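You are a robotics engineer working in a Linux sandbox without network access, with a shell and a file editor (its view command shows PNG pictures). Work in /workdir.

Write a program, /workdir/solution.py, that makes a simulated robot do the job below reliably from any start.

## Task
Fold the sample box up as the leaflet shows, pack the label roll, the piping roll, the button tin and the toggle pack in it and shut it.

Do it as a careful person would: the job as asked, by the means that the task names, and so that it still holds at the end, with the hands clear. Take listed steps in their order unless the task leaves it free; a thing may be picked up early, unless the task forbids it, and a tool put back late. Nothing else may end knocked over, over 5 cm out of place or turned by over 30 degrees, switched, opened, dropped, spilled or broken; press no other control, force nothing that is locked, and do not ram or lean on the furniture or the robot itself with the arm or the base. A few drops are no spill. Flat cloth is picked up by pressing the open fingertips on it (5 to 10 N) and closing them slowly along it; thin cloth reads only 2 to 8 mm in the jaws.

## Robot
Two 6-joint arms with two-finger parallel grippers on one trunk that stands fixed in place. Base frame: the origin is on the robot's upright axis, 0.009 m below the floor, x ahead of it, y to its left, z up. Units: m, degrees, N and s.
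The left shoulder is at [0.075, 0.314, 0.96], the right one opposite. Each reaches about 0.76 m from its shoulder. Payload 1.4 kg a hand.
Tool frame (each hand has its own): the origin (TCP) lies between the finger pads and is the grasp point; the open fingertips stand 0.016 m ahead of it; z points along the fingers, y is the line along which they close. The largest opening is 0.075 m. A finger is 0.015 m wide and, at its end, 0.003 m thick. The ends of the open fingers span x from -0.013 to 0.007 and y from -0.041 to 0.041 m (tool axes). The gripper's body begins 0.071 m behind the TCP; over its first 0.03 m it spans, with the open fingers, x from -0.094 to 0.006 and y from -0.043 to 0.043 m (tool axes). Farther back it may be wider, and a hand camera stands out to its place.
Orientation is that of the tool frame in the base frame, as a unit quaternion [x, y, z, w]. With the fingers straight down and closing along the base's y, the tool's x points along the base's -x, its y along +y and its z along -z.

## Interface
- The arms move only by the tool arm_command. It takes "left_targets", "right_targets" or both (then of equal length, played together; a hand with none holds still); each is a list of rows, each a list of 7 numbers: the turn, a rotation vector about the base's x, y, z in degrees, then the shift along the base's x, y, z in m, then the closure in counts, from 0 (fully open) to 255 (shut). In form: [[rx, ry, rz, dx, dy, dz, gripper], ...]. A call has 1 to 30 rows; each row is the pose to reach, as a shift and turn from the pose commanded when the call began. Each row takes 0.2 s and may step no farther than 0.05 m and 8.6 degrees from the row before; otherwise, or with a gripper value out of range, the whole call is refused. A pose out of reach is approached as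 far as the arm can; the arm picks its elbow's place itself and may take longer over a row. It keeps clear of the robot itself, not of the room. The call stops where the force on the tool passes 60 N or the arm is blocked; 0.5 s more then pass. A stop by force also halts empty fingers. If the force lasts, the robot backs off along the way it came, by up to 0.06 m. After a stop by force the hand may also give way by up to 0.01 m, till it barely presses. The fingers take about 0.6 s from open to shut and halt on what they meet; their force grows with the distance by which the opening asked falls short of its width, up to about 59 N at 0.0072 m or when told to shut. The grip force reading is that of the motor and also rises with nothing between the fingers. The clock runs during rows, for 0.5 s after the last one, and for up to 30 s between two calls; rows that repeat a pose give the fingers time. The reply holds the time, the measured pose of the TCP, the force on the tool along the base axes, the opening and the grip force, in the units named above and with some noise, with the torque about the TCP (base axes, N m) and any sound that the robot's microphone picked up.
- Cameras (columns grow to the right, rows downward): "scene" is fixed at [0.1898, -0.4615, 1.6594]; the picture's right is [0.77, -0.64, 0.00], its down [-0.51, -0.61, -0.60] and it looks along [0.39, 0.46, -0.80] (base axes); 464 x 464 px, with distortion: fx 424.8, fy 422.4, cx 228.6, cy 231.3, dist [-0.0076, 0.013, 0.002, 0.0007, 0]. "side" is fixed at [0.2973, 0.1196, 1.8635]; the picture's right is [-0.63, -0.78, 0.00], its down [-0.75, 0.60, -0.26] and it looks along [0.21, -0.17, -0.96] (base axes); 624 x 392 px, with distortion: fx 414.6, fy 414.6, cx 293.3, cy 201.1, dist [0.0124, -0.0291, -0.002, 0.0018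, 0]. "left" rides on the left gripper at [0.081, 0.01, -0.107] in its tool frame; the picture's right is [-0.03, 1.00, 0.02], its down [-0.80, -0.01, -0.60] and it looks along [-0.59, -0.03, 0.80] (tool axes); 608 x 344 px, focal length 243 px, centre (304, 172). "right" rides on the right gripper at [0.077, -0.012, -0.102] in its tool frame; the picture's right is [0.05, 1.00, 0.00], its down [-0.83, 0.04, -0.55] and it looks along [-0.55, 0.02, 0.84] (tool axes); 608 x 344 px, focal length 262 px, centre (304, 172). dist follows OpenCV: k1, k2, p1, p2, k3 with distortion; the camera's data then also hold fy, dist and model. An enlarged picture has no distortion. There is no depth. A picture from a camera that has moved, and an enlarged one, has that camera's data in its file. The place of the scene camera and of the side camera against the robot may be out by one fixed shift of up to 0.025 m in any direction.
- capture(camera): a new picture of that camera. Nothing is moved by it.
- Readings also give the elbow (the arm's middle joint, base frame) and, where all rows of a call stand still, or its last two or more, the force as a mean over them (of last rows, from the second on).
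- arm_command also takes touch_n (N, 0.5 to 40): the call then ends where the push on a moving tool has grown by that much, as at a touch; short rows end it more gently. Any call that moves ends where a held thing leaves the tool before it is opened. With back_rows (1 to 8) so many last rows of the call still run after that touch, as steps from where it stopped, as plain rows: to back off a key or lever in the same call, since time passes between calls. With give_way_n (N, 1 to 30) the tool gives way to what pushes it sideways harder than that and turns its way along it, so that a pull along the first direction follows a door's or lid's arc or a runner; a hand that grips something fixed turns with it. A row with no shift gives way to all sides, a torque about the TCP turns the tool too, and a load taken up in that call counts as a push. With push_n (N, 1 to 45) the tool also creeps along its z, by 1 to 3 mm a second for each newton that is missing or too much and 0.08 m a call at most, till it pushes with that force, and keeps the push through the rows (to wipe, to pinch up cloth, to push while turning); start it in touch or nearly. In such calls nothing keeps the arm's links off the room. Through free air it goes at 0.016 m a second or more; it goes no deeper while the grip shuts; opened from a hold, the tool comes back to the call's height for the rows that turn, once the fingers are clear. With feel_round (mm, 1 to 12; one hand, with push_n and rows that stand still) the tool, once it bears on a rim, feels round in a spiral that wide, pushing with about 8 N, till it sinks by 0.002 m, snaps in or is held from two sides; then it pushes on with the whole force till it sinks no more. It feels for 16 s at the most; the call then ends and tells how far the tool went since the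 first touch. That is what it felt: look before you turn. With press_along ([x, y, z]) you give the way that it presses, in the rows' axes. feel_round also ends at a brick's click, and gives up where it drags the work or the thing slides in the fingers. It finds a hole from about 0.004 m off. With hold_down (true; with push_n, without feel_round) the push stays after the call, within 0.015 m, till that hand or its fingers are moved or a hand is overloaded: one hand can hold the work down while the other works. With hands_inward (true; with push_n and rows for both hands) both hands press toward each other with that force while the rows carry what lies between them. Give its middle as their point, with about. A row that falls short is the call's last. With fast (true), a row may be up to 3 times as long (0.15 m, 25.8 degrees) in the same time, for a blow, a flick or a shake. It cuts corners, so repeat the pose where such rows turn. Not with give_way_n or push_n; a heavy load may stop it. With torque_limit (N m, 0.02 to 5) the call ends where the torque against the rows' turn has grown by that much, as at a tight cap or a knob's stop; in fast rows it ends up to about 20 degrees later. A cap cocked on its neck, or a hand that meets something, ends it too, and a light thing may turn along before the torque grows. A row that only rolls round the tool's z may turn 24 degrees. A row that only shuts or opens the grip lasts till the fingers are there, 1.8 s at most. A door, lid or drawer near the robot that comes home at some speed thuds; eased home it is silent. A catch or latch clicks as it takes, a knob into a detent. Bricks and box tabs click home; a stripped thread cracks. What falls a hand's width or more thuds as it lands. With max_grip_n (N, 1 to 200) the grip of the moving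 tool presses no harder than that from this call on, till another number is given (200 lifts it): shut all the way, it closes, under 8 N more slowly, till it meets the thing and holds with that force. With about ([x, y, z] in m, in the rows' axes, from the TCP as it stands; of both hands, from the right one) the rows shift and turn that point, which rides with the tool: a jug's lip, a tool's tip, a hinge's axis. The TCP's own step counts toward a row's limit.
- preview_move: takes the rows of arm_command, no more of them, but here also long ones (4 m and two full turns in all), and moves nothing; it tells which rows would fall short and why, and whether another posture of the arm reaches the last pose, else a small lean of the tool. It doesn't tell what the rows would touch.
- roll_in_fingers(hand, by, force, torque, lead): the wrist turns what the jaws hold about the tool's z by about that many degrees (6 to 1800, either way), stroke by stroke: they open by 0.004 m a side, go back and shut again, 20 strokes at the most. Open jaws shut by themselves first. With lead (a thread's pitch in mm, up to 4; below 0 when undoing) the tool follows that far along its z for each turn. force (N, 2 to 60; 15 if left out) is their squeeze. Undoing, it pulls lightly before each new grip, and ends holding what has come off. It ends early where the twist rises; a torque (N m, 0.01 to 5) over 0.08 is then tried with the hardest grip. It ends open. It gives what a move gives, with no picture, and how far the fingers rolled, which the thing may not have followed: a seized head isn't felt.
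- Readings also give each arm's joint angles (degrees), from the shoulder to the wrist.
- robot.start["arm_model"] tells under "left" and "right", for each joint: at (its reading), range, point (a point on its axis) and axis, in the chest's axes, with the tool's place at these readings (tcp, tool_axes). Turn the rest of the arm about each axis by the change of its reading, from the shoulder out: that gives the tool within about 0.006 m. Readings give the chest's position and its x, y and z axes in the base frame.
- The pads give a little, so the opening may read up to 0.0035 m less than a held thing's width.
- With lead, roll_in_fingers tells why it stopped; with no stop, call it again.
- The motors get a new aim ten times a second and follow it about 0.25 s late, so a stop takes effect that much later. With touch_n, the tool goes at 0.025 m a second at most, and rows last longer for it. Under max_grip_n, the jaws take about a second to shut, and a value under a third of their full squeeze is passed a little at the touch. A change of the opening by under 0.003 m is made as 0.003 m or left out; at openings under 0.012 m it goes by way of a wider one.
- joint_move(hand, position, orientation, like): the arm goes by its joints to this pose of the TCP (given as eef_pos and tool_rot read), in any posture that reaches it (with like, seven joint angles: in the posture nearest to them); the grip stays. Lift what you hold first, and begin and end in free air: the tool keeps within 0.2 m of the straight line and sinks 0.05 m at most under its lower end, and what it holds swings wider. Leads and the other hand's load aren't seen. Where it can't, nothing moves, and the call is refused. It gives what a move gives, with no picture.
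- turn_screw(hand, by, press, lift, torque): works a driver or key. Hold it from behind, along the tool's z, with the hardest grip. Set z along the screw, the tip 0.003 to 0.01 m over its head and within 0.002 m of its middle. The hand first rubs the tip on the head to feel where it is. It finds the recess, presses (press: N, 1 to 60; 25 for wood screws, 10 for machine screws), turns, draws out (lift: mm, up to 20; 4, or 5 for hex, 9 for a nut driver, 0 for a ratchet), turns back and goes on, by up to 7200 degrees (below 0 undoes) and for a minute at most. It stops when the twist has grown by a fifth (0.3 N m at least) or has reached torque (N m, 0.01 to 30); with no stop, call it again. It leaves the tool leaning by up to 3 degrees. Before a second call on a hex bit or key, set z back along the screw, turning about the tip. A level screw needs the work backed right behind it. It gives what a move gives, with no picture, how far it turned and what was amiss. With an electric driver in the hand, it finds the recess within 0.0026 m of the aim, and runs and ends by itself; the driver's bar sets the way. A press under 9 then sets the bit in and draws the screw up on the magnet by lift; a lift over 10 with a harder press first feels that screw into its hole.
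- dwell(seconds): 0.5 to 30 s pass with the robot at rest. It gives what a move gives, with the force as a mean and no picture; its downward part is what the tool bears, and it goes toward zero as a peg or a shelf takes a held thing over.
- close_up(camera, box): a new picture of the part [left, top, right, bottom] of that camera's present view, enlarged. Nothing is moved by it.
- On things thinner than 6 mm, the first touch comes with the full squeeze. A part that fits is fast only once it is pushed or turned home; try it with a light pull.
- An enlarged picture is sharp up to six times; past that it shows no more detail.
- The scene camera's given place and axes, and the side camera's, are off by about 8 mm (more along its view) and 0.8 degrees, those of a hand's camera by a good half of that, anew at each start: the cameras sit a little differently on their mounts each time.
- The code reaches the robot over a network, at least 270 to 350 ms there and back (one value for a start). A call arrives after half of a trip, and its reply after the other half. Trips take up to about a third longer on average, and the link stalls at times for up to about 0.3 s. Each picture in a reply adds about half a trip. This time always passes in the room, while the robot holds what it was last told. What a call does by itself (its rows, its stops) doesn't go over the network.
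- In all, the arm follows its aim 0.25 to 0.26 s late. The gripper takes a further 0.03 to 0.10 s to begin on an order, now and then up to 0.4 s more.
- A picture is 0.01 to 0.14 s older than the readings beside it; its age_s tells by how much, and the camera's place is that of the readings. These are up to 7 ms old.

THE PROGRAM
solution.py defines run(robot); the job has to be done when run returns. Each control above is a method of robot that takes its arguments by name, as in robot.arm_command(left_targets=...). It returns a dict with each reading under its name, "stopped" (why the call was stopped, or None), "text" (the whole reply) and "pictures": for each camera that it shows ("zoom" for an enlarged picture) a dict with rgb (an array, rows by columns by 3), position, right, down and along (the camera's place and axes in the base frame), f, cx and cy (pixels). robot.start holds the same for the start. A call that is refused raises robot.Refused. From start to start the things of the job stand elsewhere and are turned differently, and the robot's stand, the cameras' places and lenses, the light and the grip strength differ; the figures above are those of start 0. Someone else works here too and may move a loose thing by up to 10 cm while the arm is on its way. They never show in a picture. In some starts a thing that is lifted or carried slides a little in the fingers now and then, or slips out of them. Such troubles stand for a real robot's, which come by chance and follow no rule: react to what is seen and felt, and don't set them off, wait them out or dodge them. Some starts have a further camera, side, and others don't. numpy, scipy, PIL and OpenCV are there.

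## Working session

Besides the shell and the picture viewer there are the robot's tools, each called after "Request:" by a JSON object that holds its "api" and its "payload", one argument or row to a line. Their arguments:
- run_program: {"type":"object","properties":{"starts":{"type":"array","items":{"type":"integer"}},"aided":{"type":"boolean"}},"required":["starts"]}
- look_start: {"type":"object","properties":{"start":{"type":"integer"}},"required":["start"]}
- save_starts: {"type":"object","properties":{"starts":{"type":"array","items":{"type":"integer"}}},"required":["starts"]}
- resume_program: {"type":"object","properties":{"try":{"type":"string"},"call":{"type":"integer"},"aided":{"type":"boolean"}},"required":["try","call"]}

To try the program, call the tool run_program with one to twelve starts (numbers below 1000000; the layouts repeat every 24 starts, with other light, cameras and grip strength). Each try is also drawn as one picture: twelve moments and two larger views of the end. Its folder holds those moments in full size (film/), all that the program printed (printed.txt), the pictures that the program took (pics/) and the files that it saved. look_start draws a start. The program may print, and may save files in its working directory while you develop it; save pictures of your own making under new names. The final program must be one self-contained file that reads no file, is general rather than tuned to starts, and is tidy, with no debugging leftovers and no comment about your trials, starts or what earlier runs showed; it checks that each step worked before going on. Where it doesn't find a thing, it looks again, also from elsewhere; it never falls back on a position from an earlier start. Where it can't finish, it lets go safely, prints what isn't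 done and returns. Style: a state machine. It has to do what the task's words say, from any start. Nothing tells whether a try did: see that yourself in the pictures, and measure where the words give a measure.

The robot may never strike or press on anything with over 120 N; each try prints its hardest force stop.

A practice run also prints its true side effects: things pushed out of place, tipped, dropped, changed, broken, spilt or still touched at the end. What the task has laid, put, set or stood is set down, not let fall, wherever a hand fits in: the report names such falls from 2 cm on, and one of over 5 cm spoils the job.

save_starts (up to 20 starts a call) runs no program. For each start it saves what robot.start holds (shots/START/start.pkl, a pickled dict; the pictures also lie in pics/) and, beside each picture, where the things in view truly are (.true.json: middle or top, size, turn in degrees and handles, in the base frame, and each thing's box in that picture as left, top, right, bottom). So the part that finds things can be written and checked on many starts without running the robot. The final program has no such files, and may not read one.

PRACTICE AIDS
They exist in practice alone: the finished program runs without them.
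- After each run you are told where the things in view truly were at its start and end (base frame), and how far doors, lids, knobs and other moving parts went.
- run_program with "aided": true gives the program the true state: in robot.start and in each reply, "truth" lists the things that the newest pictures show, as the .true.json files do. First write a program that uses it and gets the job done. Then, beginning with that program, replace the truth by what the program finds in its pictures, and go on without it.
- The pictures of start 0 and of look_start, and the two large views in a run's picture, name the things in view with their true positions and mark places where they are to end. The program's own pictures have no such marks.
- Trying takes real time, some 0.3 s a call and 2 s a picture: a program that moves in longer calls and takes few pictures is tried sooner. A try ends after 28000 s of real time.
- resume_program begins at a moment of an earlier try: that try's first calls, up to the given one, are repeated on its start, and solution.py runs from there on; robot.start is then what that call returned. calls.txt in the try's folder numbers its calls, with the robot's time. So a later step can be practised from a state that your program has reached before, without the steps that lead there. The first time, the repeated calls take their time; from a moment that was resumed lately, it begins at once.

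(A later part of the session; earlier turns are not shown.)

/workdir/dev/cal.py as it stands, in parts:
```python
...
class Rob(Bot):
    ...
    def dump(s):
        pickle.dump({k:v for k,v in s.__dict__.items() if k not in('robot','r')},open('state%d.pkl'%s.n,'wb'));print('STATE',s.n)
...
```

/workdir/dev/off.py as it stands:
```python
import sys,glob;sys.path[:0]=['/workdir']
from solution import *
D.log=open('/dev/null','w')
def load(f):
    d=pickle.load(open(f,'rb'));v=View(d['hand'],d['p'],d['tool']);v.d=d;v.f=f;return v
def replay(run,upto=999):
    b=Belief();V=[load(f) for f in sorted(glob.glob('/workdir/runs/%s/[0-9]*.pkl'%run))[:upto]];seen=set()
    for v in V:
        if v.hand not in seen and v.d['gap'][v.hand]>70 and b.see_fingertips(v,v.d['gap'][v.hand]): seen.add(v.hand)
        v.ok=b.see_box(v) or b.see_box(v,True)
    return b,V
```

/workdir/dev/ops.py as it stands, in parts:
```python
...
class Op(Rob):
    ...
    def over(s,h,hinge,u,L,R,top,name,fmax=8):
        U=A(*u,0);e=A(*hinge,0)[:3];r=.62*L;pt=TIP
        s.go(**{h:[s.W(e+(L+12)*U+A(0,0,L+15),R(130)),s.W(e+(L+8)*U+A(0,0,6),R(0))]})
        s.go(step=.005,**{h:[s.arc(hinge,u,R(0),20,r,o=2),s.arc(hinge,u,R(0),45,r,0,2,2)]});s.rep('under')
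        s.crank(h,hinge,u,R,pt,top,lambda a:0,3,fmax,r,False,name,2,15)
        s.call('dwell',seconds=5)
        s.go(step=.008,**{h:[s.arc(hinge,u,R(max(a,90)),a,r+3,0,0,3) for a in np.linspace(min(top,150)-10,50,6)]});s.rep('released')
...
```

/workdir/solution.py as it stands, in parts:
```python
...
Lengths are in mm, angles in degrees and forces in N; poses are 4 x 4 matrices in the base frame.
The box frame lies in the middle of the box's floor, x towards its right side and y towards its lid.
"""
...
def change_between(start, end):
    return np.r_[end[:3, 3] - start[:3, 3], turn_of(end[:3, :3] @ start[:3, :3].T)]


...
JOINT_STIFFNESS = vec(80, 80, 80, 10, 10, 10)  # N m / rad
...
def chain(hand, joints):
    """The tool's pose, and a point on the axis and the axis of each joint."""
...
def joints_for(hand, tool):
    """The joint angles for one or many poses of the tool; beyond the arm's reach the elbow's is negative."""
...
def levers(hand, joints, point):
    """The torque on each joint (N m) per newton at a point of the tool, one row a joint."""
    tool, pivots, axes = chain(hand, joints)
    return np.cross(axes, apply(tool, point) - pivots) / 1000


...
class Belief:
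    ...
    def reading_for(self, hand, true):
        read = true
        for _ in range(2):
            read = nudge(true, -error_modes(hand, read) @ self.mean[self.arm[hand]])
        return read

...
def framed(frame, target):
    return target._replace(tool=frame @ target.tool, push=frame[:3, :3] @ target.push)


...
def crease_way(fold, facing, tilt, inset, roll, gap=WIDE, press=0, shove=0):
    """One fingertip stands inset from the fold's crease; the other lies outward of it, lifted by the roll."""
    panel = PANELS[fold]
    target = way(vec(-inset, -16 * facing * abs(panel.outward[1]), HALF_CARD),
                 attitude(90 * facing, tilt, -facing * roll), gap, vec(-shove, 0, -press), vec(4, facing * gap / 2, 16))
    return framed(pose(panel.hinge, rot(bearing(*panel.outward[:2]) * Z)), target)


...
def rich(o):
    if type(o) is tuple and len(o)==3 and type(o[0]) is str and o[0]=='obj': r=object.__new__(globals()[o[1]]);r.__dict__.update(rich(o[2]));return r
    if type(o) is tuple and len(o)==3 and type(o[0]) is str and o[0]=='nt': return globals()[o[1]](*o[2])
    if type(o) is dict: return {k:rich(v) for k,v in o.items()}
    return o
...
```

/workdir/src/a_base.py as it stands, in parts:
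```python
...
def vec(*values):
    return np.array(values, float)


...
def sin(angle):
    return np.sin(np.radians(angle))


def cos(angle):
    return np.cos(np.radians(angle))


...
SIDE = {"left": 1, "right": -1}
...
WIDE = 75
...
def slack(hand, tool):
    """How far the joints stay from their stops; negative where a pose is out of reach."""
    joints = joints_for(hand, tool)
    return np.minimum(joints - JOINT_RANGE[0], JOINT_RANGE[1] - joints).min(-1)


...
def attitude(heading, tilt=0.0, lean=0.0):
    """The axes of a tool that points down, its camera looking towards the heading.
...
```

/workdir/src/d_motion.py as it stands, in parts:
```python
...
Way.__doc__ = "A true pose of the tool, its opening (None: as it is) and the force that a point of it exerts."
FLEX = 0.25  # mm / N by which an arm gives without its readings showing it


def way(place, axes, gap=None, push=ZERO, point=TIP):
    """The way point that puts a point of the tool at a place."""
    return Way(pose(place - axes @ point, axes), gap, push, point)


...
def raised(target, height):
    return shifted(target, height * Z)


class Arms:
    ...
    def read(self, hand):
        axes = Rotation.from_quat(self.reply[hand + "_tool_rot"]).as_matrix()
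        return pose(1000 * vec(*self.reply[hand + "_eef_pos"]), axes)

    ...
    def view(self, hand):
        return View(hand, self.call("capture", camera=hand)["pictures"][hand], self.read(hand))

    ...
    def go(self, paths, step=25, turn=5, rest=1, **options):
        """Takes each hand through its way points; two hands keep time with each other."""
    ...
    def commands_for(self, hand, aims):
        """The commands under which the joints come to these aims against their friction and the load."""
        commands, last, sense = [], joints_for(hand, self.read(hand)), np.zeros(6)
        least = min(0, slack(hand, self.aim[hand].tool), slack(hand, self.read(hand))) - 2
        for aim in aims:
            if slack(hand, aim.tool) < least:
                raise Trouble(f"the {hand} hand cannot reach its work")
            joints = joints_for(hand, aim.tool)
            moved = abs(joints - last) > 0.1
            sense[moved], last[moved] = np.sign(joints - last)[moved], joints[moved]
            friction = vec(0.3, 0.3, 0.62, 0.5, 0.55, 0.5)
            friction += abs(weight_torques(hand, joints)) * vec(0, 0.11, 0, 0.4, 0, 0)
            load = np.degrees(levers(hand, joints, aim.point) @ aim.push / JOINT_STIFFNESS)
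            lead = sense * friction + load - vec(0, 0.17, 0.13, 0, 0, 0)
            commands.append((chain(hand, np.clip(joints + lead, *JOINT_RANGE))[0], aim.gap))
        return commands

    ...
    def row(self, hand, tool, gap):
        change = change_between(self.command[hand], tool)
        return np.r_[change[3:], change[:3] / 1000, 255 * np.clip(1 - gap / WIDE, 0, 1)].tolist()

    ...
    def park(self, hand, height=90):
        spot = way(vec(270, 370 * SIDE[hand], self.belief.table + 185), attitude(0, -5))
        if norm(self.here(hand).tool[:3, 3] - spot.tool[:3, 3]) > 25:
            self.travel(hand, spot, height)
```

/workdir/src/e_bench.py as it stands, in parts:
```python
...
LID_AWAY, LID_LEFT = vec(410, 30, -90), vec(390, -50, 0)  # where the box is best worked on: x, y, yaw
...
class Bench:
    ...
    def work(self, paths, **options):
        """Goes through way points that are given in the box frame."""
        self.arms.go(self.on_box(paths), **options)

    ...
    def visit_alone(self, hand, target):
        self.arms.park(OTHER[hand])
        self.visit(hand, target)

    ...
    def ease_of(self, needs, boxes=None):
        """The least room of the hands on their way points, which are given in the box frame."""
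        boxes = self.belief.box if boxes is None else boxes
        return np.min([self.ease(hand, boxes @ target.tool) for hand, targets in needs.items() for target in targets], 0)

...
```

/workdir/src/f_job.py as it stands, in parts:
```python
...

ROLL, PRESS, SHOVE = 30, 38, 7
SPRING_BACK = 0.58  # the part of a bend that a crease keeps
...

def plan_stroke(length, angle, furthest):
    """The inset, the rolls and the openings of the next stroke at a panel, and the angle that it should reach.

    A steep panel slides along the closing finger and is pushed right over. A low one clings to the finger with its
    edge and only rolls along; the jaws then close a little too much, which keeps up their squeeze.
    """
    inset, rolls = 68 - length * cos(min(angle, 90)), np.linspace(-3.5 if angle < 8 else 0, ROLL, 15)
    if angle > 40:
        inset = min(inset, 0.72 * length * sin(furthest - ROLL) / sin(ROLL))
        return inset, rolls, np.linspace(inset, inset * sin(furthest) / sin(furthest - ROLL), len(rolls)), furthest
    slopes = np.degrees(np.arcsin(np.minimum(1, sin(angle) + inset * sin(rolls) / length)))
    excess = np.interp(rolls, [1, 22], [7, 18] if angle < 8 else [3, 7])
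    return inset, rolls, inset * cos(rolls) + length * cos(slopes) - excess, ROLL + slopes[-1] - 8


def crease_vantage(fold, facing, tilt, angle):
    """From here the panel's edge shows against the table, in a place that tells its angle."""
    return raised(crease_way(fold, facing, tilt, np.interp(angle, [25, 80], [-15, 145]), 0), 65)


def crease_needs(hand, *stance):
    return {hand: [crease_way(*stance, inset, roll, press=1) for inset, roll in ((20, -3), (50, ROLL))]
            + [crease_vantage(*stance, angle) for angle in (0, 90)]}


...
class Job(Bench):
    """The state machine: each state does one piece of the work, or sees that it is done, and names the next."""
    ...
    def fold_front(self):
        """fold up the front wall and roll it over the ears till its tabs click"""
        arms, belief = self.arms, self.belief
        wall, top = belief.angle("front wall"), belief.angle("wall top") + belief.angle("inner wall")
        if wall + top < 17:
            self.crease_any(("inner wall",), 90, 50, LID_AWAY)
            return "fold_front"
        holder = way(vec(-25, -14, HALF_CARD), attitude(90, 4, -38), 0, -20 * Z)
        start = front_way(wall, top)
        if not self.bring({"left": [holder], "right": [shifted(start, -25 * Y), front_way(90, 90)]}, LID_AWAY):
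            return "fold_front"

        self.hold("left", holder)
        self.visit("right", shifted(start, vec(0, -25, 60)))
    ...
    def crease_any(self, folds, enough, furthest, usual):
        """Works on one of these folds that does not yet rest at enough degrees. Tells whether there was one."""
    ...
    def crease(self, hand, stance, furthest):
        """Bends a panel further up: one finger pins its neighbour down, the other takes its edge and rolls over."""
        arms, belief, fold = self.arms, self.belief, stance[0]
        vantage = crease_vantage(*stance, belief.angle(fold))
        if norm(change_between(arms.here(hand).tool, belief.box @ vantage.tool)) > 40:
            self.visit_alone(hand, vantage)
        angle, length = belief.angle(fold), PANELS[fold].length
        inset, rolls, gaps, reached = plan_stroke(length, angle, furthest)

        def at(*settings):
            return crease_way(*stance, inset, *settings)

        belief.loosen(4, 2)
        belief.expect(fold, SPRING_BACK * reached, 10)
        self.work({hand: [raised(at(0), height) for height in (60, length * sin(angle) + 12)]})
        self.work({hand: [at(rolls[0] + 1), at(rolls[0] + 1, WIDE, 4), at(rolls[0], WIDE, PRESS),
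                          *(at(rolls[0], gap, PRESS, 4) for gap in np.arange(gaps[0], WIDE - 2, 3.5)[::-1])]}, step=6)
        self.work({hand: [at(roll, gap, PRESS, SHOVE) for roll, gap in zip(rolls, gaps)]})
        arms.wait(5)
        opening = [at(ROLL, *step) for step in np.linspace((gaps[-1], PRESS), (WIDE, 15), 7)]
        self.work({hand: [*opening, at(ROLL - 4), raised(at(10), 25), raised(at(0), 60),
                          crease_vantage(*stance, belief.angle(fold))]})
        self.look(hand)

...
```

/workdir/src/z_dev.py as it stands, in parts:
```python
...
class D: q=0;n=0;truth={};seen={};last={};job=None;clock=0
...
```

View /workdir/start0/pics/000_scene.png

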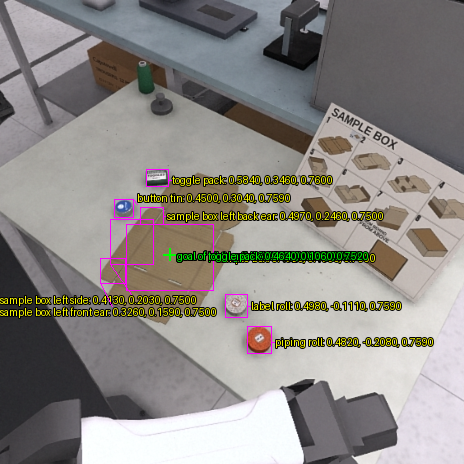

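```bash
cd /workdir && cat dev/dry.py; sed -n 86,88p runs/071_start4/calls.txt | cut -c1-600; grep -h "blocked" runs/*/log.txt | sed 's/.*stopped/stopped/' | cut -c1-120 | sort | uniq -c | sort -rn | head; grep -l "blocked" runs/*/log.txt
cat > /tmp/lead.py <<'E'
import sys,pickle
sys.path.insert(0,'/workdir')
from solution import *
j,state,*_=pickle.load(open('/workdir/runs/059_start4/state81','rb'));j=rich(j);j.arms.belief=j.belief
for hand,st in (('left',('right side',1,16)),):
  for roll,p,s in ((-3,34,4),(-3,38,4),(20,38,7),(30,34,5),(30,34,7),(30,38,7),(30,24,4)):
    w=framed(j.belief.box,crease_way(*st,20,roll,46,p,s))
    tool=j.belief.reading_for(hand,w.tool);q=joints_for(hand,tool)
    load=np.degrees(levers(hand,q,w.point)@w.push/JOINT_STIFFNESS)
    c=change_between(tool,chain(hand,q+load)[0])
    print(roll,p,s,q,load,c,norm(c[:3]).round(),norm(c[3:]).round(1))
E
python3 /tmp/lead.py
```

```text
# offline dry run of the job from a dumped state with an ideal robot and no vision: python3 dev/dry.py run/stateN [state] [ticks]
import sys;sys.path[:0]=['/workdir/dev']
from off import *
import solution as S
class Fake:
    Refused=KeyError
    def __init__(s,a): s.a=a;s.T={h:a.read(h) for h in SIDE};s.g={h:75 for h in SIDE};s.rows=0
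    def r(s):
        d=dict(text='heard: click, click',stopped=None,clock=s.rows*.2)
        for h in SIDE: d.update({h+'_eef_pos':s.T[h][:3,3]/1000,h+'_tool_rot':Rotation.from_matrix(s.T[h][:3,:3]).as_quat(),h+'_finger_gap':s.g[h]/1000})
        return d
    def arm_command(s,**k):
        w=S.where()
        for h in SIDE:
            if h+'_targets' in k: s.T[h]=s.a.aim[h].tool;s.g[h]=max(s.a.aim[h].gap,45 if w[:3] in('pic','put','cre') else 10 if w[:4]=='roll' else 3);n=len(k[h+'_targets'])
        s.rows+=n+3;return s.r()
    def dwell(s,seconds): s.rows+=5*seconds;return s.r()
def dry(f,state=None,ticks=80):
    j,st,*_=pickle.load(open('/workdir/runs/'+f,'rb'));j=rich(j);j.arms.belief=j.belief;j.arms.robot=Fake(j.arms);st=state or st;out=[]
    def look(s,h): s.belief.cov*=.01
    Bench.look=look;Bench.find=lambda s,h,t:s.arms.travel(h,raised(s.grasp_for(h,t)[0],50))
    for i in range(ticks):
        p=j.belief.mean[[0,1,3]].copy()
        try: n=getattr(j,st)()
        except Trouble as e:
            import traceback;out.append('TROUBLE %s %s'%(e,[f'{t.name}:{t.lineno}' for t in traceback.extract_tb(e.__traceback__)[1:-2]]));break
        q=j.belief.mean[[0,1,3]]
        if norm(p-q)>1: out.append('%s%s'%(st[-9:],np.round([*q[:2],wrap(q[2])]).astype(int)))
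        st=n
        if st is None: break
    print(f,*out,st,'t%.0f'%D.clock);return j
if __name__=='__main__':
    D.log=open('/tmp/dry.log','w');dry(sys.argv[1],*sys.argv[2:3])
86 287.3 s arm_command
87 292.0 s arm_command
88 296.6 s arm_command
      4 stopped in row 16 (left hand): the arm was blocked (hand on something outside); the comman
      2 stopped in row 6 (left hand): the arm was blocked (hand on something outside); the command
      2 TROUBLE an arm is blocked
      1 stopped in row 9 (right hand): the arm was blocked (arm near the robot's body); the comman []
      1 stopped in row 3 (right hand): the arm was blocked (forearm on the other arm); the command ['the right forearm leant on 
      1 stopped in row 15 (left hand): the arm was blocked (hand on something outside); the comman
runs/028_start2/log.txt
runs/029_start2/log.txt
runs/070_start4/log.txt
runs/071_start4/log.txt
-3 34 4 [44.6 59.8 67.  38.7 99.7 27.2] [-1.3 11.8  6.4  5.2 -1.8  0.5] [ -82.5   85.4 -106.1   14.8   18.1    1.7] 159.0 23.4
-3 38 4 [44.6 59.8 67.  38.7 99.7 27.2] [-1.3 13.2  7.1  5.4 -2.5  0.7] [ -93.7   93.1 -115.5   16.    20.2    1.9] 175.0 25.8
20 38 7 [36.5 50.8 86.4 17.9 77.5 25.8] [-2.2 13.3  8.  16.1 14.2 -4.2] [-116.   155.  -116.9   33.4   21.4   -0.5] 226.0 39.7
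30 34 5 [32.8 49.7 92.   9.8 67.5 26.3] [-1.6 11.7  6.9 15.3 16.4 -4.9] [-105.4  135.8 -119.7   31.8   18.4    0.2] 210.0 36.7
30 34 7 [32.8 49.7 92.   9.8 67.5 26.3] [-2.2 11.7  7.1 16.2 18.1 -5.4] [-105.2  146.  -120.5   33.8   18.4    0.4] 217.0 38.5
30 38 7 [32.8 49.7 92.   9.8 67.5 26.3] [-2.2 13.1  7.9 17.7 19.5 -5.8] [-120.1  160.  -126.7   36.9   20.7   -0.4] 237.0 42.3
30 24 4 [32.8 49.7 92.   9.8 67.5 26.3] [-1.3  8.2  4.9 11.  12.  -3.6] [-69.6  95.9 -96.3  22.9  12.9   1.4] 153.0 26.3
```

```bash
cd /workdir && python3 - <<'E'
import re
p='src/f_job.py';s=open(p).read()
a=s.index('def plan_stroke');b=s.index('def crease_vantage')
s=s[:a]+'''def plan_stroke(length, angle, furthest):
    """The inset, the rolls and the openings of the next stroke at a panel, and the angle that it should reach.

    The panel's edge clings to the outer finger and rolls along with it; the jaws close a little too much, which
    keeps up their squeeze. Once the panel is steep enough to slide along the finger, they push it right over.
    """
    inset = min(68 - length * cos(min(angle, 90)), 0.72 * length * sin(furthest - ROLL) / sin(ROLL))
    rolls = np.linspace(-3.5 if angle < 8 else 0, ROLL, 15)
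    slopes = np.degrees(np.arcsin(np.minimum(1, sin(angle) + inset * sin(rolls) / length)))
    excess = np.interp(rolls, [1, 22], [7, 16] if angle < 8 else [3, 6])
    tightest = inset * sin(furthest) / sin(furthest - rolls)
    gaps = np.maximum(inset * cos(rolls) + length * cos(slopes) - excess, tightest)
    if slopes[-1] < 68:
        return inset, rolls, gaps, ROLL + slopes[-1] - 8
    return inset, np.r_[rolls, [ROLL] * 5], np.r_[gaps, np.linspace(gaps[-1], tightest[-1], 5)], furthest


'''+s[b:]
s=s.replace("ROLL, PRESS, SHOVE = 30, 38, 7","ROLL = 30")
s=s.replace('''        inset, rolls, gaps, reached = plan_stroke(length, angle, furthest)
''','''        inset, rolls, gaps, reached = plan_stroke(length, angle, furthest)
        press, shove = (36, 6) if angle < 8 else (27, 4)
''').replace('PRESS','press').replace('SHOVE','shove')
s=s.replace('self.crease_any(("inner wall",), 90, 50, LID_AWAY)','self.crease_any(("inner wall",), 90, 125, LID_AWAY)')
open(p,'w').write(s)
p='src/d_motion.py';s=open(p).read()
s=s.replace("lead = sense * friction + load - vec(","lead = sense * friction + load / max(1, abs(load).max() / MOST_LEAD) - vec(")
s=s.replace("without its readings showing it\n","without its readings showing it\nMOST_LEAD = 14  # by which a joint's command may lie beyond the joint\n")
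open(p,'w').write(s)
E
./build "resume='059_start4/state81',ticks=14,until='fold_front'"
```

```text
(no output)
```

Request:
{"api": "resume_program", "payload": {
  "try": "059_start4",
  "call": 81,
  "aided": true
}}

```text
start 4: the program ran to its end; ended at 587 s after 91 calls; force stops 0; side effects: none; picture: runs/072_start4/film.png
truly, at the start (base frame, m): sample box middle [0.449, 0.05, 0.732], turned -105.0 degrees; label roll middle [0.387, -0.375, 0.741]; sample box inside top [0.451, 0.049, 0.734], turned -105.0 degrees; piping roll middle [0.368, -0.205, 0.741]; button tin middle [0.266, 0.217, 0.741], turned 17.0 degrees; toggle pack middle [0.411, 0.26, 0.741], turned 160.0 degrees; sample box right side middle [0.421, -0.057, 0.732], turned to 0.0 degrees (shut 90.0, open 0.0); sample box right front ear middle [0.326, -0.031, 0.732], turned to -0.0 degrees (shut 90.0, open 0.0); sample box inner wall middle [0.305, 0.088, 0.732], turned to 0.0 degrees (shut 90.0, open 0.0); sample box left front ear middle [0.383, 0.181, 0.732], turned to -0.0 degrees (shut 90.0, open 0.0); sample box wall top middle [0.331, 0.081, 0.732], turned to -0.0 degrees (shut 90.0, open 0.0); sample box front wall middle [0.357, 0.074, 0.732], turned to -0.0 degrees (shut 90.0, open 0.0); sample box right back ear middle [0.512, -0.081, 0.732], turned to 0.0 degrees (shut 90.0, open 0.0); sample box left side middle [0.477, 0.156, 0.732], turned to 0.0 degrees (shut 90.0, open 0.0); sample box right lid wing middle [0.605, -0.095, 0.732], turned to 0.0 degrees (shut 90.0, open 0.0); sample box back wall middle [0.541, 0.025, 0.732], turned to -0.0 degrees (shut 90.0, open 0.0)
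truly, at the end (base frame, m): sample box middle [0.407, 0.022, 0.733], turned -71.0 degrees; label roll middle [0.387, -0.375, 0.741]; sample box inside top [0.409, 0.023, 0.734], turned -71.0 degrees; piping roll middle [0.451, -0.298, 0.741]; button tin middle [0.285, 0.362, 0.741], turned 115.0 degrees; toggle pack middle [0.408, 0.364, 0.741], turned -169.0 degrees; sample box right side middle [0.438, -0.063, 0.756], turned to 79.3 degrees (shut 90.0, open 0.0); sample box right back ear middle [0.493, -0.016, 0.76], turned to 89.8 degrees (shut 90.0, open 0.0); sample box right front ear middle [0.362, -0.06, 0.761], turned to 86.0 degrees (shut 90.0, open 0.0); sample box back wall middle [0.497, 0.054, 0.733], turned to 0.0 degrees (shut 90.0, open 0.0); sample box front wall middle [0.317, -0.009, 0.733], turned to 0.0 degrees (shut 90.0, open 0.0); sample box left front ear middle [0.321, 0.058, 0.761], turned to 87.0 degrees (shut 90.0, open 0.0); sample box left back ear middle [0.45, 0.106, 0.76], turned to 90.6 degrees (shut 90.0, open 0.0); sample box left side middle [0.377, 0.108, 0.756], turned to 79.3 degrees (shut 90.0, open 0.0); sample box wall top middle [0.292, -0.018, 0.733], turned to -0.0 degrees (shut 90.0, open 0.0); sample box inner wall middle [0.267, -0.027, 0.733], turned to -0.0 degrees (shut 90.0, open 0.0)
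truly, parts that move: sample box right side turns from 90 (shut) to 0 (open) degrees: 0 at the start, 0 to 139 on the way, 79.3 at the end; sample box right front ear turns from 90 (shut) to 0 (open) degrees: -0 at the start, -9.4 to 146.3 on the way, 86 at the end; sample box inner wall turns from 90 (shut) to 0 (open) degrees: 0 at the start, 0 to 0 on the way, -0 at the end; sample box left front ear turns from 90 (shut) to 0 (open) degrees: -0 at the start, -0.5 to 148 on the way, 87 at the end; sample box wall top turns from 90 (shut) to 0 (open) degrees: -0 at the start, -0 to -0 on the way, -0 at the end; sample box front wall turns from 90 (shut) to 0 (open) degrees: -0 at the start, -0 to 0.1 on the way, 0 at the end; sample box right back ear turns from 90 (shut) to 0 (open) degrees: 0 at the start, -9.4 to 152.2 on the way, 89.8 at the end; sample box left side turns from 90 (shut) to 0 (open) degrees: 0 at the start, 0 to 90.4 on the way, 79.3 at the end
```

```bash
cd /workdir && ./lg
```

```text
== fold_sides 81 t271
83 SEE l q0.99 moved [1 0 -1] err [-10 -3 -1 0]
85 crease:16 l[68 -8 -1] g63/12 F[-4 0 -36]
86 crease:18 l[74 -6 4] g48/0 F[-6 0 -36] | rs=6
89 SEE l q1.00 moved [0 1 0] err [-11 -3 -1 0]
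== fold_sides 89 t298
91 crease:16 l[67 -8 -1] g63/11 F[-4 0 -36]
92 crease:18 l[77 -6 4] g47/6 F[-6 0 -36] | rs=43
94 crease:21 l[104 -1 66] g75/0 | rs=21 box[448 50 733 -104 0]
95 SEE l q1.00 moved [2 0 0] err [-11 -2 -1 -1]
== fold_sides 95 t322
97 crease:16 l[61 -7 3] g66/4 F[-4 0 -27] | rs=24
98 crease:18 l[62 -8 2] g51/0 F[-4 0 -27] | rs=70
100 crease:21 l[70 -1 67] g75/0 | rs=39
101 SEE l q0.99 moved [1 1 0] err [-12 -3 -1 -1]
== fold_sides 101 t345
103 crease:16 l[54 -6 3] g65/0 F[-4 0 -27] | rs=44
104 crease:18 l[53 -10 -3] g20/2 F[-4 0 -27] | rs=135
105 crease:19 | rbe=-2 rfe=-2
106 crease:21 l[-60 2 66] g75/0 | rs=79
107 SEE l q1.00 moved [2 -1 0] err [-10 -1 -1 -1]
== fold_sides 107 t370
109 crease:16 l[27 -8 3] g64/0 F[-4 0 -27] | rs=83
110 crease:18 l[28 -12 -3] g37/0 F[-4 0 -27] | rbe=-8 rfe=-8 rs=139
112 crease:21 l[-59 0 67] g75/0 | rbe=0 rfe=0 rs=83 box[449 52 733 -104 0]
113 SEE l q1.00 moved [1 0 0] err [-10 -1 -1 0]
== fold_sides 113 t396
== fold_ears 113 t396
115 SEE l q0.97 moved [-1 0 0] err [-10 -2 -1 -1]
116 hold:3 l[-51 -6 3] g0/43 F[0 0 -3]
117 hold:4 l[-53 -6 3] g0/43 F[0 0 -12]
119 SEE r q0.81 moved [-1 2 0] err [-11 -3 1 0]
121 bend_ear:11 r[71 -60 23] g6/2 | rfe=108 rs=86
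122 bend_ear:11 r[77 -49 20] g5/2 | rfe=145
123 bend_ear:13 r[78 -51 20] g3/18 | rfe=146 box[447 51 732 -106 0]
125 bend_ear:15 r[77 -50 20] g5/0 | rfe=144 rs=85
126 bend_ear:17 r[65 -69 77] g30/0 | rfe=86 rs=82
128 SEE r q0.94 moved [-6 1 -1] err [-8 -5 1 0]
130 bend_ear:11 r[62 65 23] g4/0 | rbe=99 rs=87
131 bend_ear:11 r[76 46 23] g5/2 | rbe=152 rs=85
132 bend_ear:13 r[75 47 22] g3/19 | rs=87
134 bend_ear:15 r[74 46 22] g7/2 | rbe=150 rs=84
135 bend_ear:17 r[63 73 80] g30/0 | rbe=90 rs=79
138 SEE l q0.98 moved [-2 2 0] err [-10 -5 0 0] rs+3
== fold_ears 138 t479
140 SEE l q0.98 moved [0 0 0] err [-10 -5 0 0] rs+3
142 carry:24 l[-89 0 20] g2/24 | ls=90
143 carry:33 l[-89 1 21] g2/24 F[0 0 -1] | box[410 22 733 -72 0]
144 carry:34 l[-90 1 20] g40/0 F[0 0 -1] | ls=80
146 SEE l q0.98 moved [1 -1 0] err [-11 -5 0 0]
== fold_ears 146 t499
149 SEE r q0.94 moved [0 -1 0] err [-10 -5 0 0]
150 hold:3 r[52 -4 3] g0/43 F[0 0 -3]
151 hold:4 r[53 -6 3] g0/43 F[0 0 -12]
153 SEE l q0.97 moved [-1 2 -1] err [-11 -5 2 0]
155 bend_ear:11 l[-70 -60 22] g5/1 | lfe=109 ls=87
156 bend_ear:11 l[-79 -49 22] g6/2 | lfe=145 ls=85
157 bend_ear:13 l[-78 -51 22] g3/18 | lfe=148 ls=88 box[408 22 732 -71 0]
159 bend_ear:15 l[-77 -50 21] g5/1 | lfe=146 ls=85
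160 bend_ear:17 l[-67 -69 79] g30/0 | lfe=87 ls=79
162 SEE l q0.96 moved [7 3 0] err [-9 -3 2 0]
164 bend_ear:11 l[-62 60 24] g4/1 | lbe=108 ls=88
165 bend_ear:11 l[-76 45 22] g4/2 | lbe=154 ls=84
166 bend_ear:13 l[-74 46 22] g2/18 | ls=88
168 bend_ear:15 l[-75 45 22] g5/1 | lbe=151 ls=83
169 bend_ear:17 l[-60 72 80] g30/0 | lbe=91 ls=79
172 SEE r q0.93 moved [1 2 0] err [-11 -2 1 0]
== fold_ears 172 t586
== fold_front 172 t586
```

```bash
cd /workdir; ./build "resume='072_start4/state172',ticks=30,until='pack'"
```

```text
(no output)
```

Request:
{"api": "resume_program", "payload": {
  "try": "072_start4",
  "call": 172,
  "aided": true
}}

```text
start 4: the program ran to its end; ended at 826 s after 67 calls; force stops 0; side effects: trim box is still touched; trim box left side is still touched; trim box left back ear is still touched; picture: runs/073_start4/film.png
truly, at the start (base frame, m): sample box middle [0.449, 0.05, 0.732], turned -105.0 degrees; label roll middle [0.387, -0.375, 0.741]; sample box inside top [0.451, 0.049, 0.734], turned -105.0 degrees; piping roll middle [0.368, -0.205, 0.741]; button tin middle [0.266, 0.217, 0.741], turned 17.0 degrees; toggle pack middle [0.411, 0.26, 0.741], turned 160.0 degrees; sample box right side middle [0.421, -0.057, 0.732], turned to 0.0 degrees (shut 90.0, open 0.0); sample box right front ear middle [0.326, -0.031, 0.732], turned to -0.0 degrees (shut 90.0, open 0.0); sample box inner wall middle [0.305, 0.088, 0.732], turned to 0.0 degrees (shut 90.0, open 0.0); sample box left front ear middle [0.383, 0.181, 0.732], turned to -0.0 degrees (shut 90.0, open 0.0); sample box wall top middle [0.331, 0.081, 0.732], turned to -0.0 degrees (shut 90.0, open 0.0); sample box front wall middle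 [0.357, 0.074, 0.732], turned to -0.0 degrees (shut 90.0, open 0.0); sample box right back ear middle [0.512, -0.081, 0.732], turned to 0.0 degrees (shut 90.0, open 0.0); sample box left side middle [0.477, 0.156, 0.732], turned to 0.0 degrees (shut 90.0, open 0.0); sample box right lid wing middle [0.605, -0.095, 0.732], turned to 0.0 degrees (shut 90.0, open 0.0); sample box back wall middle [0.541, 0.025, 0.732], turned to -0.0 degrees (shut 90.0, open 0.0)
truly, at the end (base frame, m): sample box middle [0.469, 0.038, 0.732], turned -88.0 degrees; label roll middle [0.387, -0.375, 0.741]; sample box inside top [0.471, 0.038, 0.734], turned -88.0 degrees; piping roll middle [0.451, -0.298, 0.741]; button tin middle [0.285, 0.362, 0.741], turned 115.0 degrees; toggle pack middle [0.408, 0.364, 0.741], turned -169.0 degrees; sample box left front ear middle [0.398, 0.097, 0.761], turned to 86.9 degrees (shut 90.0, open 0.0); sample box left side middle [0.466, 0.128, 0.756], turned to 80.0 degrees (shut 90.0, open 0.0); sample box inner wall middle [0.322, 0.033, 0.74], turned to 18.1 degrees (shut 90.0, open 0.0); sample box front wall middle [0.374, 0.035, 0.733], turned to 0.0 degrees (shut 90.0, open 0.0); sample box wall top middle [0.347, 0.034, 0.733], turned to 1.3 degrees (shut 90.0, open 0.0); sample box left back ear middle [0.535, 0.105, 0.76], turned to 90.3 degrees (shut 90.0, open 0.0); sample box right front ear middle [0.401, -0.025, 0.76], turned to 86.1 degrees (shut 90.0, open 0.0); sample box back wall middle [0.565, 0.041, 0.733], turned to 0.0 degrees (shut 90.0, open 0.0); sample box right side middle [0.472, -0.052, 0.756], turned to 82.8 degrees (shut 90.0, open 0.0); sample box right back ear middle [0.54, -0.023, 0.759], turned to 89.7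 degrees (shut 90.0, open 0.0)
truly, parts that move: sample box right side turns from 90 (shut) to 0 (open) degrees: 0 at the start, 0 to 139 on the way, 82.8 at the end; sample box right front ear turns from 90 (shut) to 0 (open) degrees: -0 at the start, -9.4 to 146.3 on the way, 86.1 at the end; sample box inner wall turns from 90 (shut) to 0 (open) degrees: 0 at the start, 0 to 39.4 on the way, 18.1 at the end; sample box left front ear turns from 90 (shut) to 0 (open) degrees: -0 at the start, -0.5 to 148 on the way, 86.9 at the end; sample box wall top turns from 90 (shut) to 0 (open) degrees: -0 at the start, -0 to 10.9 on the way, 1.3 at the end; sample box front wall turns from 90 (shut) to 0 (open) degrees: -0 at the start, -0.1 to 0.1 on the way, 0 at the end; sample box right back ear turns from 90 (shut) to 0 (open) degrees: 0 at the start, -9.4 to 152.2 on the way, 89.7 at the end; sample box left side turns from 90 (shut) to 0 (open) degrees: 0 at the start, 0 to 90.4 on the way, 80 at the end
```

```bash
cd /workdir && ./lg
```

```text
== fold_front 172 t587
175 SEE l q0.97 moved [0 2 0] err [-13 -2 1 0]
177 crease:16 l[-24 -116 2] g60/0 F[0 4 -36]
178 crease:18 l[-18 -109 6] g46/0 F[0 6 -36]
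181 SEE l q0.94 moved [0 -1 0] err [-12 -4 1 0]
== fold_front 181 t619
183 crease:16 l[-25 -111 2] g61/2 F[0 4 -36]
184 crease:18 l[-20 -105 5] g47/0 F[0 6 -36]
187 SEE l q0.93 moved [-1 0 0] err [-12 -4 1 0]
== fold_front 187 t643
189 crease:16 l[-23 -116 2] g65/23 F[0 4 -36]
190 crease:18 l[-18 -111 6] g46/0 F[0 6 -36] | rfe=92 rs=84
192 crease:21 l[-17 -141 67] g75/0 | rfe=86
193 SEE l q0.97 moved [1 0 0] err [-13 -3 1 0] iw+5 rs-3
== fold_front 193 t667
195 crease:16 l[-25 -114 2] g61/2 F[0 4 -36]
196 crease:18 l[-20 -108 5] g46/0 F[0 6 -36]
199 SEE l q0.97 moved [1 0 0] err [-13 -3 1 0] iw+5 rs-3
== fold_front 199 t690
201 crease:16 l[-25 -116 2] g65/22 F[0 4 -36]
202 crease:18 l[-19 -111 6] g46/0 F[0 6 -36]
205 SEE l q0.97 moved [-1 0 0] err [-12 -3 1 0] iw+3 rs-3
== fold_front 205 t714
207 crease:16 l[-25 -111 2] g62/3 F[0 4 -36]
208 crease:18 l[-20 -105 5] g47/0 F[0 6 -36]
211 SEE l q0.99 moved [0 0 0] err [-12 -2 1 0] rs-3
== fold_front 211 t737
213 crease:16 l[-25 -112 2] g61/3 F[0 4 -36]
214 crease:18 l[-20 -115 7] g45/0 F[0 6 -36] | iw=5
217 SEE l q0.98 moved [0 -1 0] err [-12 -3 1 0] rs-3
== fold_front 217 t761
219 crease:16 l[-24 -112 2] g61/3 F[0 4 -36]
220 crease:18 l[-19 -115 6] g47/8 F[0 6 -36] | iw=34 wt=11
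221 crease:19 | iw=39 rfe=90 wt=8
222 crease:21 l[-16 -141 67] g75/0 | iw=18 rfe=86 wt=1 box[410 24 733 -71 0]
223 SEE l q1.00 moved [0 -1 0] err [-12 -2 2 0] rs-3
== fold_front 223 t785
225 SEE l q0.99 moved [0 -2 0] err [-11 -2 1 0]
227 carry:24 l[-88 -1 20] g2/24 | ls=90
228 carry:33 l[-90 -2 20] g2/24 F[0 0 -1] | box[469 38 733 -88 0]
229 carry:34 l[-89 -3 19] g40/0 F[0 0 -1] | ls=81
231 SEE l q0.97 moved [3 0 0] err [-10 -2 1 0]
== fold_front 231 t807
233 SEE l q0.99 moved [0 1 0] err [-10 -2 1 0]
234 hold:3 l[-26 -19 3] g0/38 F[0 0 -3]
235 hold:4 l[-28 -22 3] g0/38 F[0 0 -20]
237 SEE r q0.95 moved [-1 0 1] err [-10 -2 2 0]
238 fold_front:16 r[42 -190 5] g0/43 F[0 2 0] | right hand out of reach, approached as far as the arm can: row 7 (row 7: the arm would meet the robot's body; short by 0.0
TROUBLE an arm could not follow its path
```

```bash
cd /workdir && cat dev/flex.py dev/off.py dev/ov.py; cat > src/z_exp.py <<'E'
def exp(self):
    belief=self.belief
    def merit(option, boxes=None): return min(self.ease_of(crease_needs(*option), boxes), 14) - abs(option[3] - 8) / 5
    hand,*stance=max(product(SIDE, ['inner wall'], (1, -1), (8, 0, 16, 24)),key=merit);print(hand,stance,file=D.log)
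    self.visit_alone(hand,crease_vantage(*stance,0))
    inset, rolls, gaps, reached = plan_stroke(46.3, 0, 125)
    at=lambda *s:crease_way(*stance,inset,*s)
    self.work({hand: [raised(at(0), h) for h in (60,12)]})
    self.work({hand: [at(rolls[0] + 1), at(rolls[0] + 1, WIDE, 4)]},step=6);self.view(hand)
    self.work({hand: [at(rolls[0], WIDE, 36)]},step=6);self.view(hand)
    self.work({hand: [at(rolls[0], gap, 36, 4) for gap in np.arange(gaps[0], WIDE - 2, 3.5)[::-1]]}, step=6);self.view(hand)
    for i in (0,3,6):
        self.work({hand: [at(roll, gap, 36, 6) for roll, gap in zip(rolls[i:i+3], gaps[i:i+3])]});self.view(hand)
Job.exp=exp
E
./build "resume='072_start4/state172',state='exp'"
```

```text
import sys;sys.path[:0]=['/workdir/dev']
from ov import *
ims=[]
for n in sys.argv[2:]:
    v=load(glob.glob('/workdir/runs/%s*/%03d.pkl'%(sys.argv[1],int(n)))[0]);b=prior(v);Belief.JITTER=vec(6,6,6,3,3,3)
    for f in FOLDS:
        if f in v.d['truth']: b.expect(f,v.d['truth'][f]['now'],.1)
    pick = np.eye(len(b.mean));link = np.vstack([pick[:b.BOX], pick[b.mount[v.hand]],error_modes(v.hand, v.tool) @ pick[b.arm[v.hand]]])
    p,c=link@b.mean,link@b.cov@link.T*1e-3+1e-6*np.eye(len(link));c[-6:,-6:]+=np.diag(b.JITTER**2);F=OutlineFit(v,p,c);q,s,_=F.refine(p)
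    T=inv(b.box)@nudge(v.tool,s[-6:]);T0=inv(b.box)@nudge(v.tool,p[-6:]);g=v.d['gap'][v.hand]/2
    print(n,'%.2f'%q,change_between(T0,T),apply(T,vec([4,g,16],[4,-g,16])).ravel(),'dq',joints_for(v.hand,b.box@T)-joints_for(v.hand,b.box@T0),'tau',levers(v.hand,joints_for(v.hand,v.tool),TIP)@Z*20)
    im=np.clip(v.rgb,0,255).astype('u1').copy()
    for f,pp in zip(F.poses(s),PANELS.values()): cv2.polylines(im,[np.round(8*v.pixels(apply(f,pp.outline))).astype('i4')],True,(255,0,255),1,cv2.LINE_AA,3)
    ims.append(im)
Image.fromarray(np.vstack([np.hstack(ims[i:i+2]) for i in range(0,len(ims),2)])).save('/workdir/v/a.png')
import sys,glob;sys.path[:0]=['/workdir']
from solution import *
D.log=open('/dev/null','w')
def load(f):
    d=pickle.load(open(f,'rb'));v=View(d['hand'],d['p'],d['tool']);v.d=d;v.f=f;return v
def replay(run,upto=999):
    b=Belief();V=[load(f) for f in sorted(glob.glob('/workdir/runs/%s/[0-9]*.pkl'%run))[:upto]];seen=set()
    for v in V:
        if v.hand not in seen and v.d['gap'][v.hand]>70 and b.see_fingertips(v,v.d['gap'][v.hand]): seen.add(v.hand)
        v.ok=b.see_box(v) or b.see_box(v,True)
    return b,V
# python3 dev/ov.py run n n n ... -> v/a.png with the fitted outline (refits from the saved prior); n may be run:n
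import sys;sys.path[:0]=['/workdir/dev']
from off import *
D.log=sys.stdout
def prior(v):
    b=Belief();b.mean=v.d['mean'].copy();b.cov=v.d['cov'].copy();D.truth=D.seen=v.d['truth'];return b
def draw(b,v):
    im=np.clip(v.rgb,0,255).astype('u1').copy()
    for f,p in zip(panel_poses(inv(b.camera(v))@b.box,b.mean[4:]),PANELS.values()):
        cv2.polylines(im,[np.round(8*v.pixels(apply(f,p.outline))).astype('i4')],True,(255,0,255),1,cv2.LINE_AA,3)
    for s in(1,-1):
        cv2.circle(im,tuple(np.round(v.pixels(apply(inv(nudge(v.mount,b.mean[b.mount[v.hand]])),vec(6,s*(v.d['gap'][v.hand]/2+1.3),16)))).astype(int).tolist()),2,(0,255,0),1)
    return im
if __name__=='__main__':
    ims=[]
    for n in sys.argv[2:]:
        r,n=n.split(':') if ':' in n else (sys.argv[1],n)
        v=load(glob.glob('/workdir/runs/%s*/%03d.pkl'%(r,int(n)))[0] if len(r)==3 else '/workdir/runs/%s/%03d.pkl'%(r,int(n)));b=prior(v);D.n=n;b.see_box(v) or b.see_box(v,True);ims.append(draw(b,v))
    ims+=[0*ims[0]]*(len(ims)%2 if len(ims)>1 else 0)
    Image.fromarray(np.vstack([np.hstack(ims[i:i+2]) for i in range(0,len(ims),2)])).save('/workdir/v/a.png')
```

Request:
{"api": "resume_program", "payload": {
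  "try": "072_start4",
  "call": 172,
  "aided": true
}}

```text
start 4: the program ran to its end; ended at 615 s after 16 calls; force stops 0; side effects: trim box front is still touched; picture: runs/074_start4/film.png
truly, at the start (base frame, m): sample box middle [0.449, 0.05, 0.732], turned -105.0 degrees; label roll middle [0.387, -0.375, 0.741]; sample box inside top [0.451, 0.049, 0.734], turned -105.0 degrees; piping roll middle [0.368, -0.205, 0.741]; button tin middle [0.266, 0.217, 0.741], turned 17.0 degrees; toggle pack middle [0.411, 0.26, 0.741], turned 160.0 degrees; sample box right side middle [0.421, -0.057, 0.732], turned to 0.0 degrees (shut 90.0, open 0.0); sample box right front ear middle [0.326, -0.031, 0.732], turned to -0.0 degrees (shut 90.0, open 0.0); sample box inner wall middle [0.305, 0.088, 0.732], turned to 0.0 degrees (shut 90.0, open 0.0); sample box left front ear middle [0.383, 0.181, 0.732], turned to -0.0 degrees (shut 90.0, open 0.0); sample box wall top middle [0.331, 0.081, 0.732], turned to -0.0 degrees (shut 90.0, open 0.0); sample box front wall middle [0.357, 0.074, 0.732], turned to -0.0 degrees (shut 90.0, open 0.0); sample box right back ear middle [0.512, -0.081, 0.732], turned to 0.0 degrees (shut 90.0, open 0.0); sample box left side middle [0.477, 0.156, 0.732], turned to 0.0 degrees (shut 90.0, open 0.0); sample box right lid wing middle [0.605, -0.095, 0.732], turned to 0.0 degrees (shut 90.0, open 0.0); sample box back wall middle [0.541, 0.025, 0.732], turned to -0.0 degrees (shut 90.0, open 0.0)
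truly, at the end (base frame, m): sample box middle [0.407, 0.022, 0.733], turned -71.0 degrees; label roll middle [0.387, -0.375, 0.741]; sample box inside top [0.409, 0.023, 0.734], turned -71.0 degrees; piping roll middle [0.451, -0.298, 0.741]; button tin middle [0.285, 0.362, 0.741], turned 115.0 degrees; toggle pack middle [0.408, 0.364, 0.741], turned -169.0 degrees; sample box inner wall middle [0.267, -0.027, 0.733], turned to -0.0 degrees (shut 90.0, open 0.0); sample box wall top middle [0.292, -0.018, 0.732], turned to 0.9 degrees (shut 90.0, open 0.0); sample box front wall middle [0.317, -0.009, 0.732], turned to -0.1 degrees (shut 90.0, open 0.0); sample box left front ear middle [0.321, 0.058, 0.761], turned to 87.0 degrees (shut 90.0, open 0.0); sample box right front ear middle [0.362, -0.06, 0.761], turned to 86.0 degrees (shut 90.0, open 0.0); sample box left side middle [0.377, 0.108, 0.756], turned to 79.3 degrees (shut 90.0, open 0.0); sample box right side middle [0.438, -0.063, 0.756], turned to 79.3 degrees (shut 90.0, open 0.0); sample box left back ear middle [0.45, 0.106, 0.76], turned to 90.6 degrees (shut 90.0, open 0.0); sample box right back ear middle [0.493, -0.016, 0.76], turned to 89.8 degrees (shut 90.0, open 0.0); sample box back wall middle [0.497, 0.054, 0.733], turned to -0.0 degrees (shut 90.0, open 0.0)
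truly, parts that move: sample box right side turns from 90 (shut) to 0 (open) degrees: 0 at the start, 0 to 79.3 on the way, 79.3 at the end; sample box right front ear turns from 90 (shut) to 0 (open) degrees: -0 at the start, -0 to 86 on the way, 86 at the end; sample box inner wall turns from 90 (shut) to 0 (open) degrees: 0 at the start, 0 to 0 on the way, -0 at the end; sample box left front ear turns from 90 (shut) to 0 (open) degrees: -0 at the start, -0 to 87 on the way, 87 at the end; sample box wall top turns from 90 (shut) to 0 (open) degrees: -0 at the start, -0 to 0.9 on the way, 0.9 at the end; sample box front wall turns from 90 (shut) to 0 (open) degrees: -0 at the start, -0.1 to -0 on the way, -0.1 at the end; sample box right back ear turns from 90 (shut) to 0 (open) degrees: 0 at the start, 0 to 89.8 on the way, 89.8 at the end; sample box left side turns from 90 (shut) to 0 (open) degrees: 0 at the start, 0 to 79.3 on the way, 79.3 at the end
```

```bash
cd /workdir && ./lg; ls $(./last)
```

```text
== exp 172 t587
left ['inner wall', 1, 8]
175 SEE l q0.97 moved [0 2 0] err [-13 -2 1 0]
177 exp:8 l[-17 -106 4] g75/0 F[0 0 -4]
179 exp:9 l[-23 -109 2] g75/0 F[0 0 -36]
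181 exp:10 l[-23 -117 2] g64/17 F[0 4 -36]
183 exp:12 l[-23 -116 3] g60/0 F[0 6 -36]
185 exp:12 l[-23 -115 3] g56/0 F[0 6 -36]
187 exp:12 l[-22 -114 3] g51/0 F[0 6 -36]
== None 188 t615
175.pkl
175.png
178.pkl
178.png
180.pkl
180.png
182.pkl
182.png
184.pkl
184.png
186.pkl
186.png
188.pkl
188.png
calls.txt
film
film.png
log.txt
pics
printed.txt
solution.py
state172
state188
```

```bash
cd /workdir && python3 dev/flex.py 074 178 180 182 184
```

```text
178 0.82 [-0.1  0.8 -2.2  0.4 -0.7  0.9] [ -17.2 -104.8    0.6  -16.2 -179.6   -3.1] dq [-0.  -0.2  1.  -1.6  0.4  0.8] tau [ 0.  -7.2 -3.8  0.   0.2 -0. ]
180 0.83 [ 6.   4.2  5.8  1.4 -2.   0.9] [ -17.2 -105.    -0.2  -16.4 -179.8   -5.4] dq [-0.  -1.3  0.6 -1.5  1.2  0.7] tau [ 0.  -7.  -3.5  0.1  0.2 -0. ]
182 0.90 [ 6.8  0.3  6.   1.1 -2.1  0.6] [ -16.  -115.1   -0.1  -16.6 -179.1   -4.2] dq [ 0.4 -1.4  0.7 -1.6  0.9  1. ] tau [ 0.  -7.  -3.5  0.2  0.2 -0. ]
184 0.88 [ 6.9 -1.   6.3  0.6 -2.1  0.7] [ -16.1 -115.2    0.2  -15.1 -175.5    2.8] dq [ 0.4 -1.5  0.7 -1.5  0.3  1.1] tau [ 0.  -7.1 -3.5  0.3 -0.1  0.1]
```

View /workdir/v/a.png

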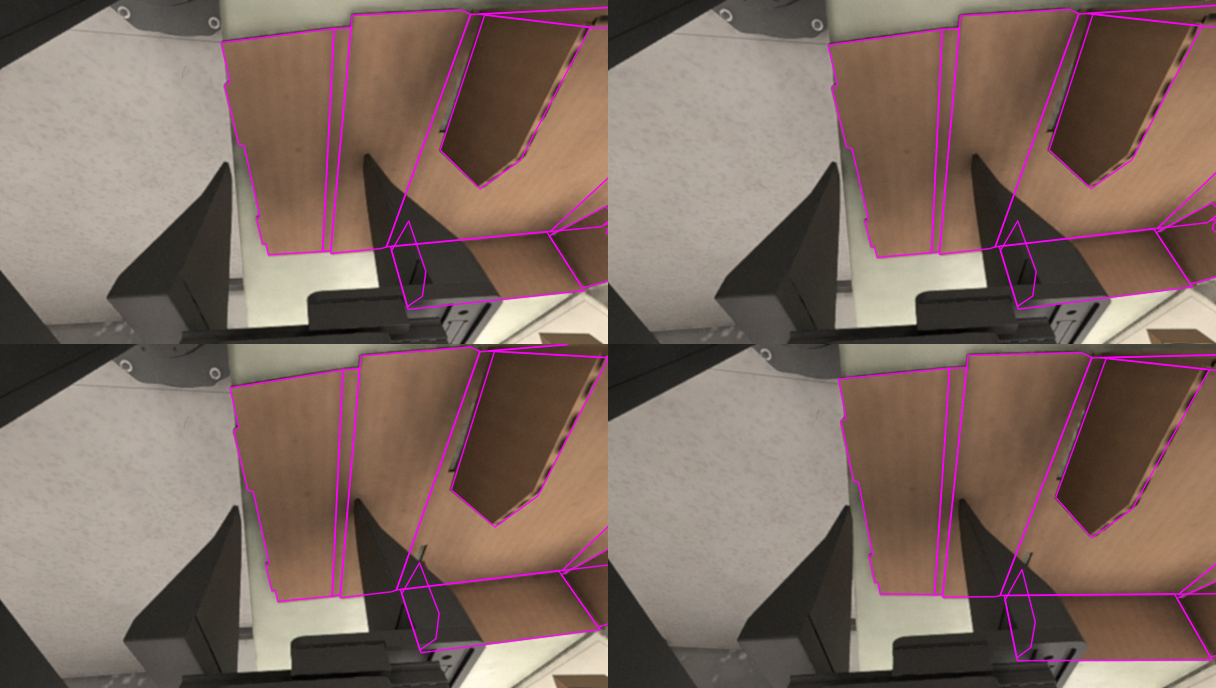

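```bash
cd /workdir; cat > src/z_exp.py <<'E'
def exp(self):
    rng=np.random.default_rng(1);out=[];a=self.arms;a.park('left');a.park('right');t=time.time()
    a.go({'left':[way(vec(270,500,950),attitude(30))]})
    while len(out)<260 and time.time()-t<500:
        hand='right';R=attitude(rng.uniform(-60,200),rng.uniform(-12,25),rng.uniform(-45,45)*(rng.random()<.7));y=rng.uniform(-420,200);z=rng.choice([735,760,800,860,920])
        T=[way(vec(x,y,z),R).tool for x in range(400,40,-20)];ok=np.array([slack(hand,t)>2 for t in T])
        if not ok[:9].all(): continue
        T=T[:np.argmin(np.r_[ok,False])]
        try: r=a.robot.preview_move(right_targets=[a.row(hand,t,75) for t in T])
        except a.robot.Refused as e: print(e,file=D.log);continue
        out.append((T,r['text']))
    pickle.dump(out,open('prev.pkl','wb'))
Job.exp=exp
E
./build "resume='072_start4/state172',state='exp'"
```

```text
(no output)
```

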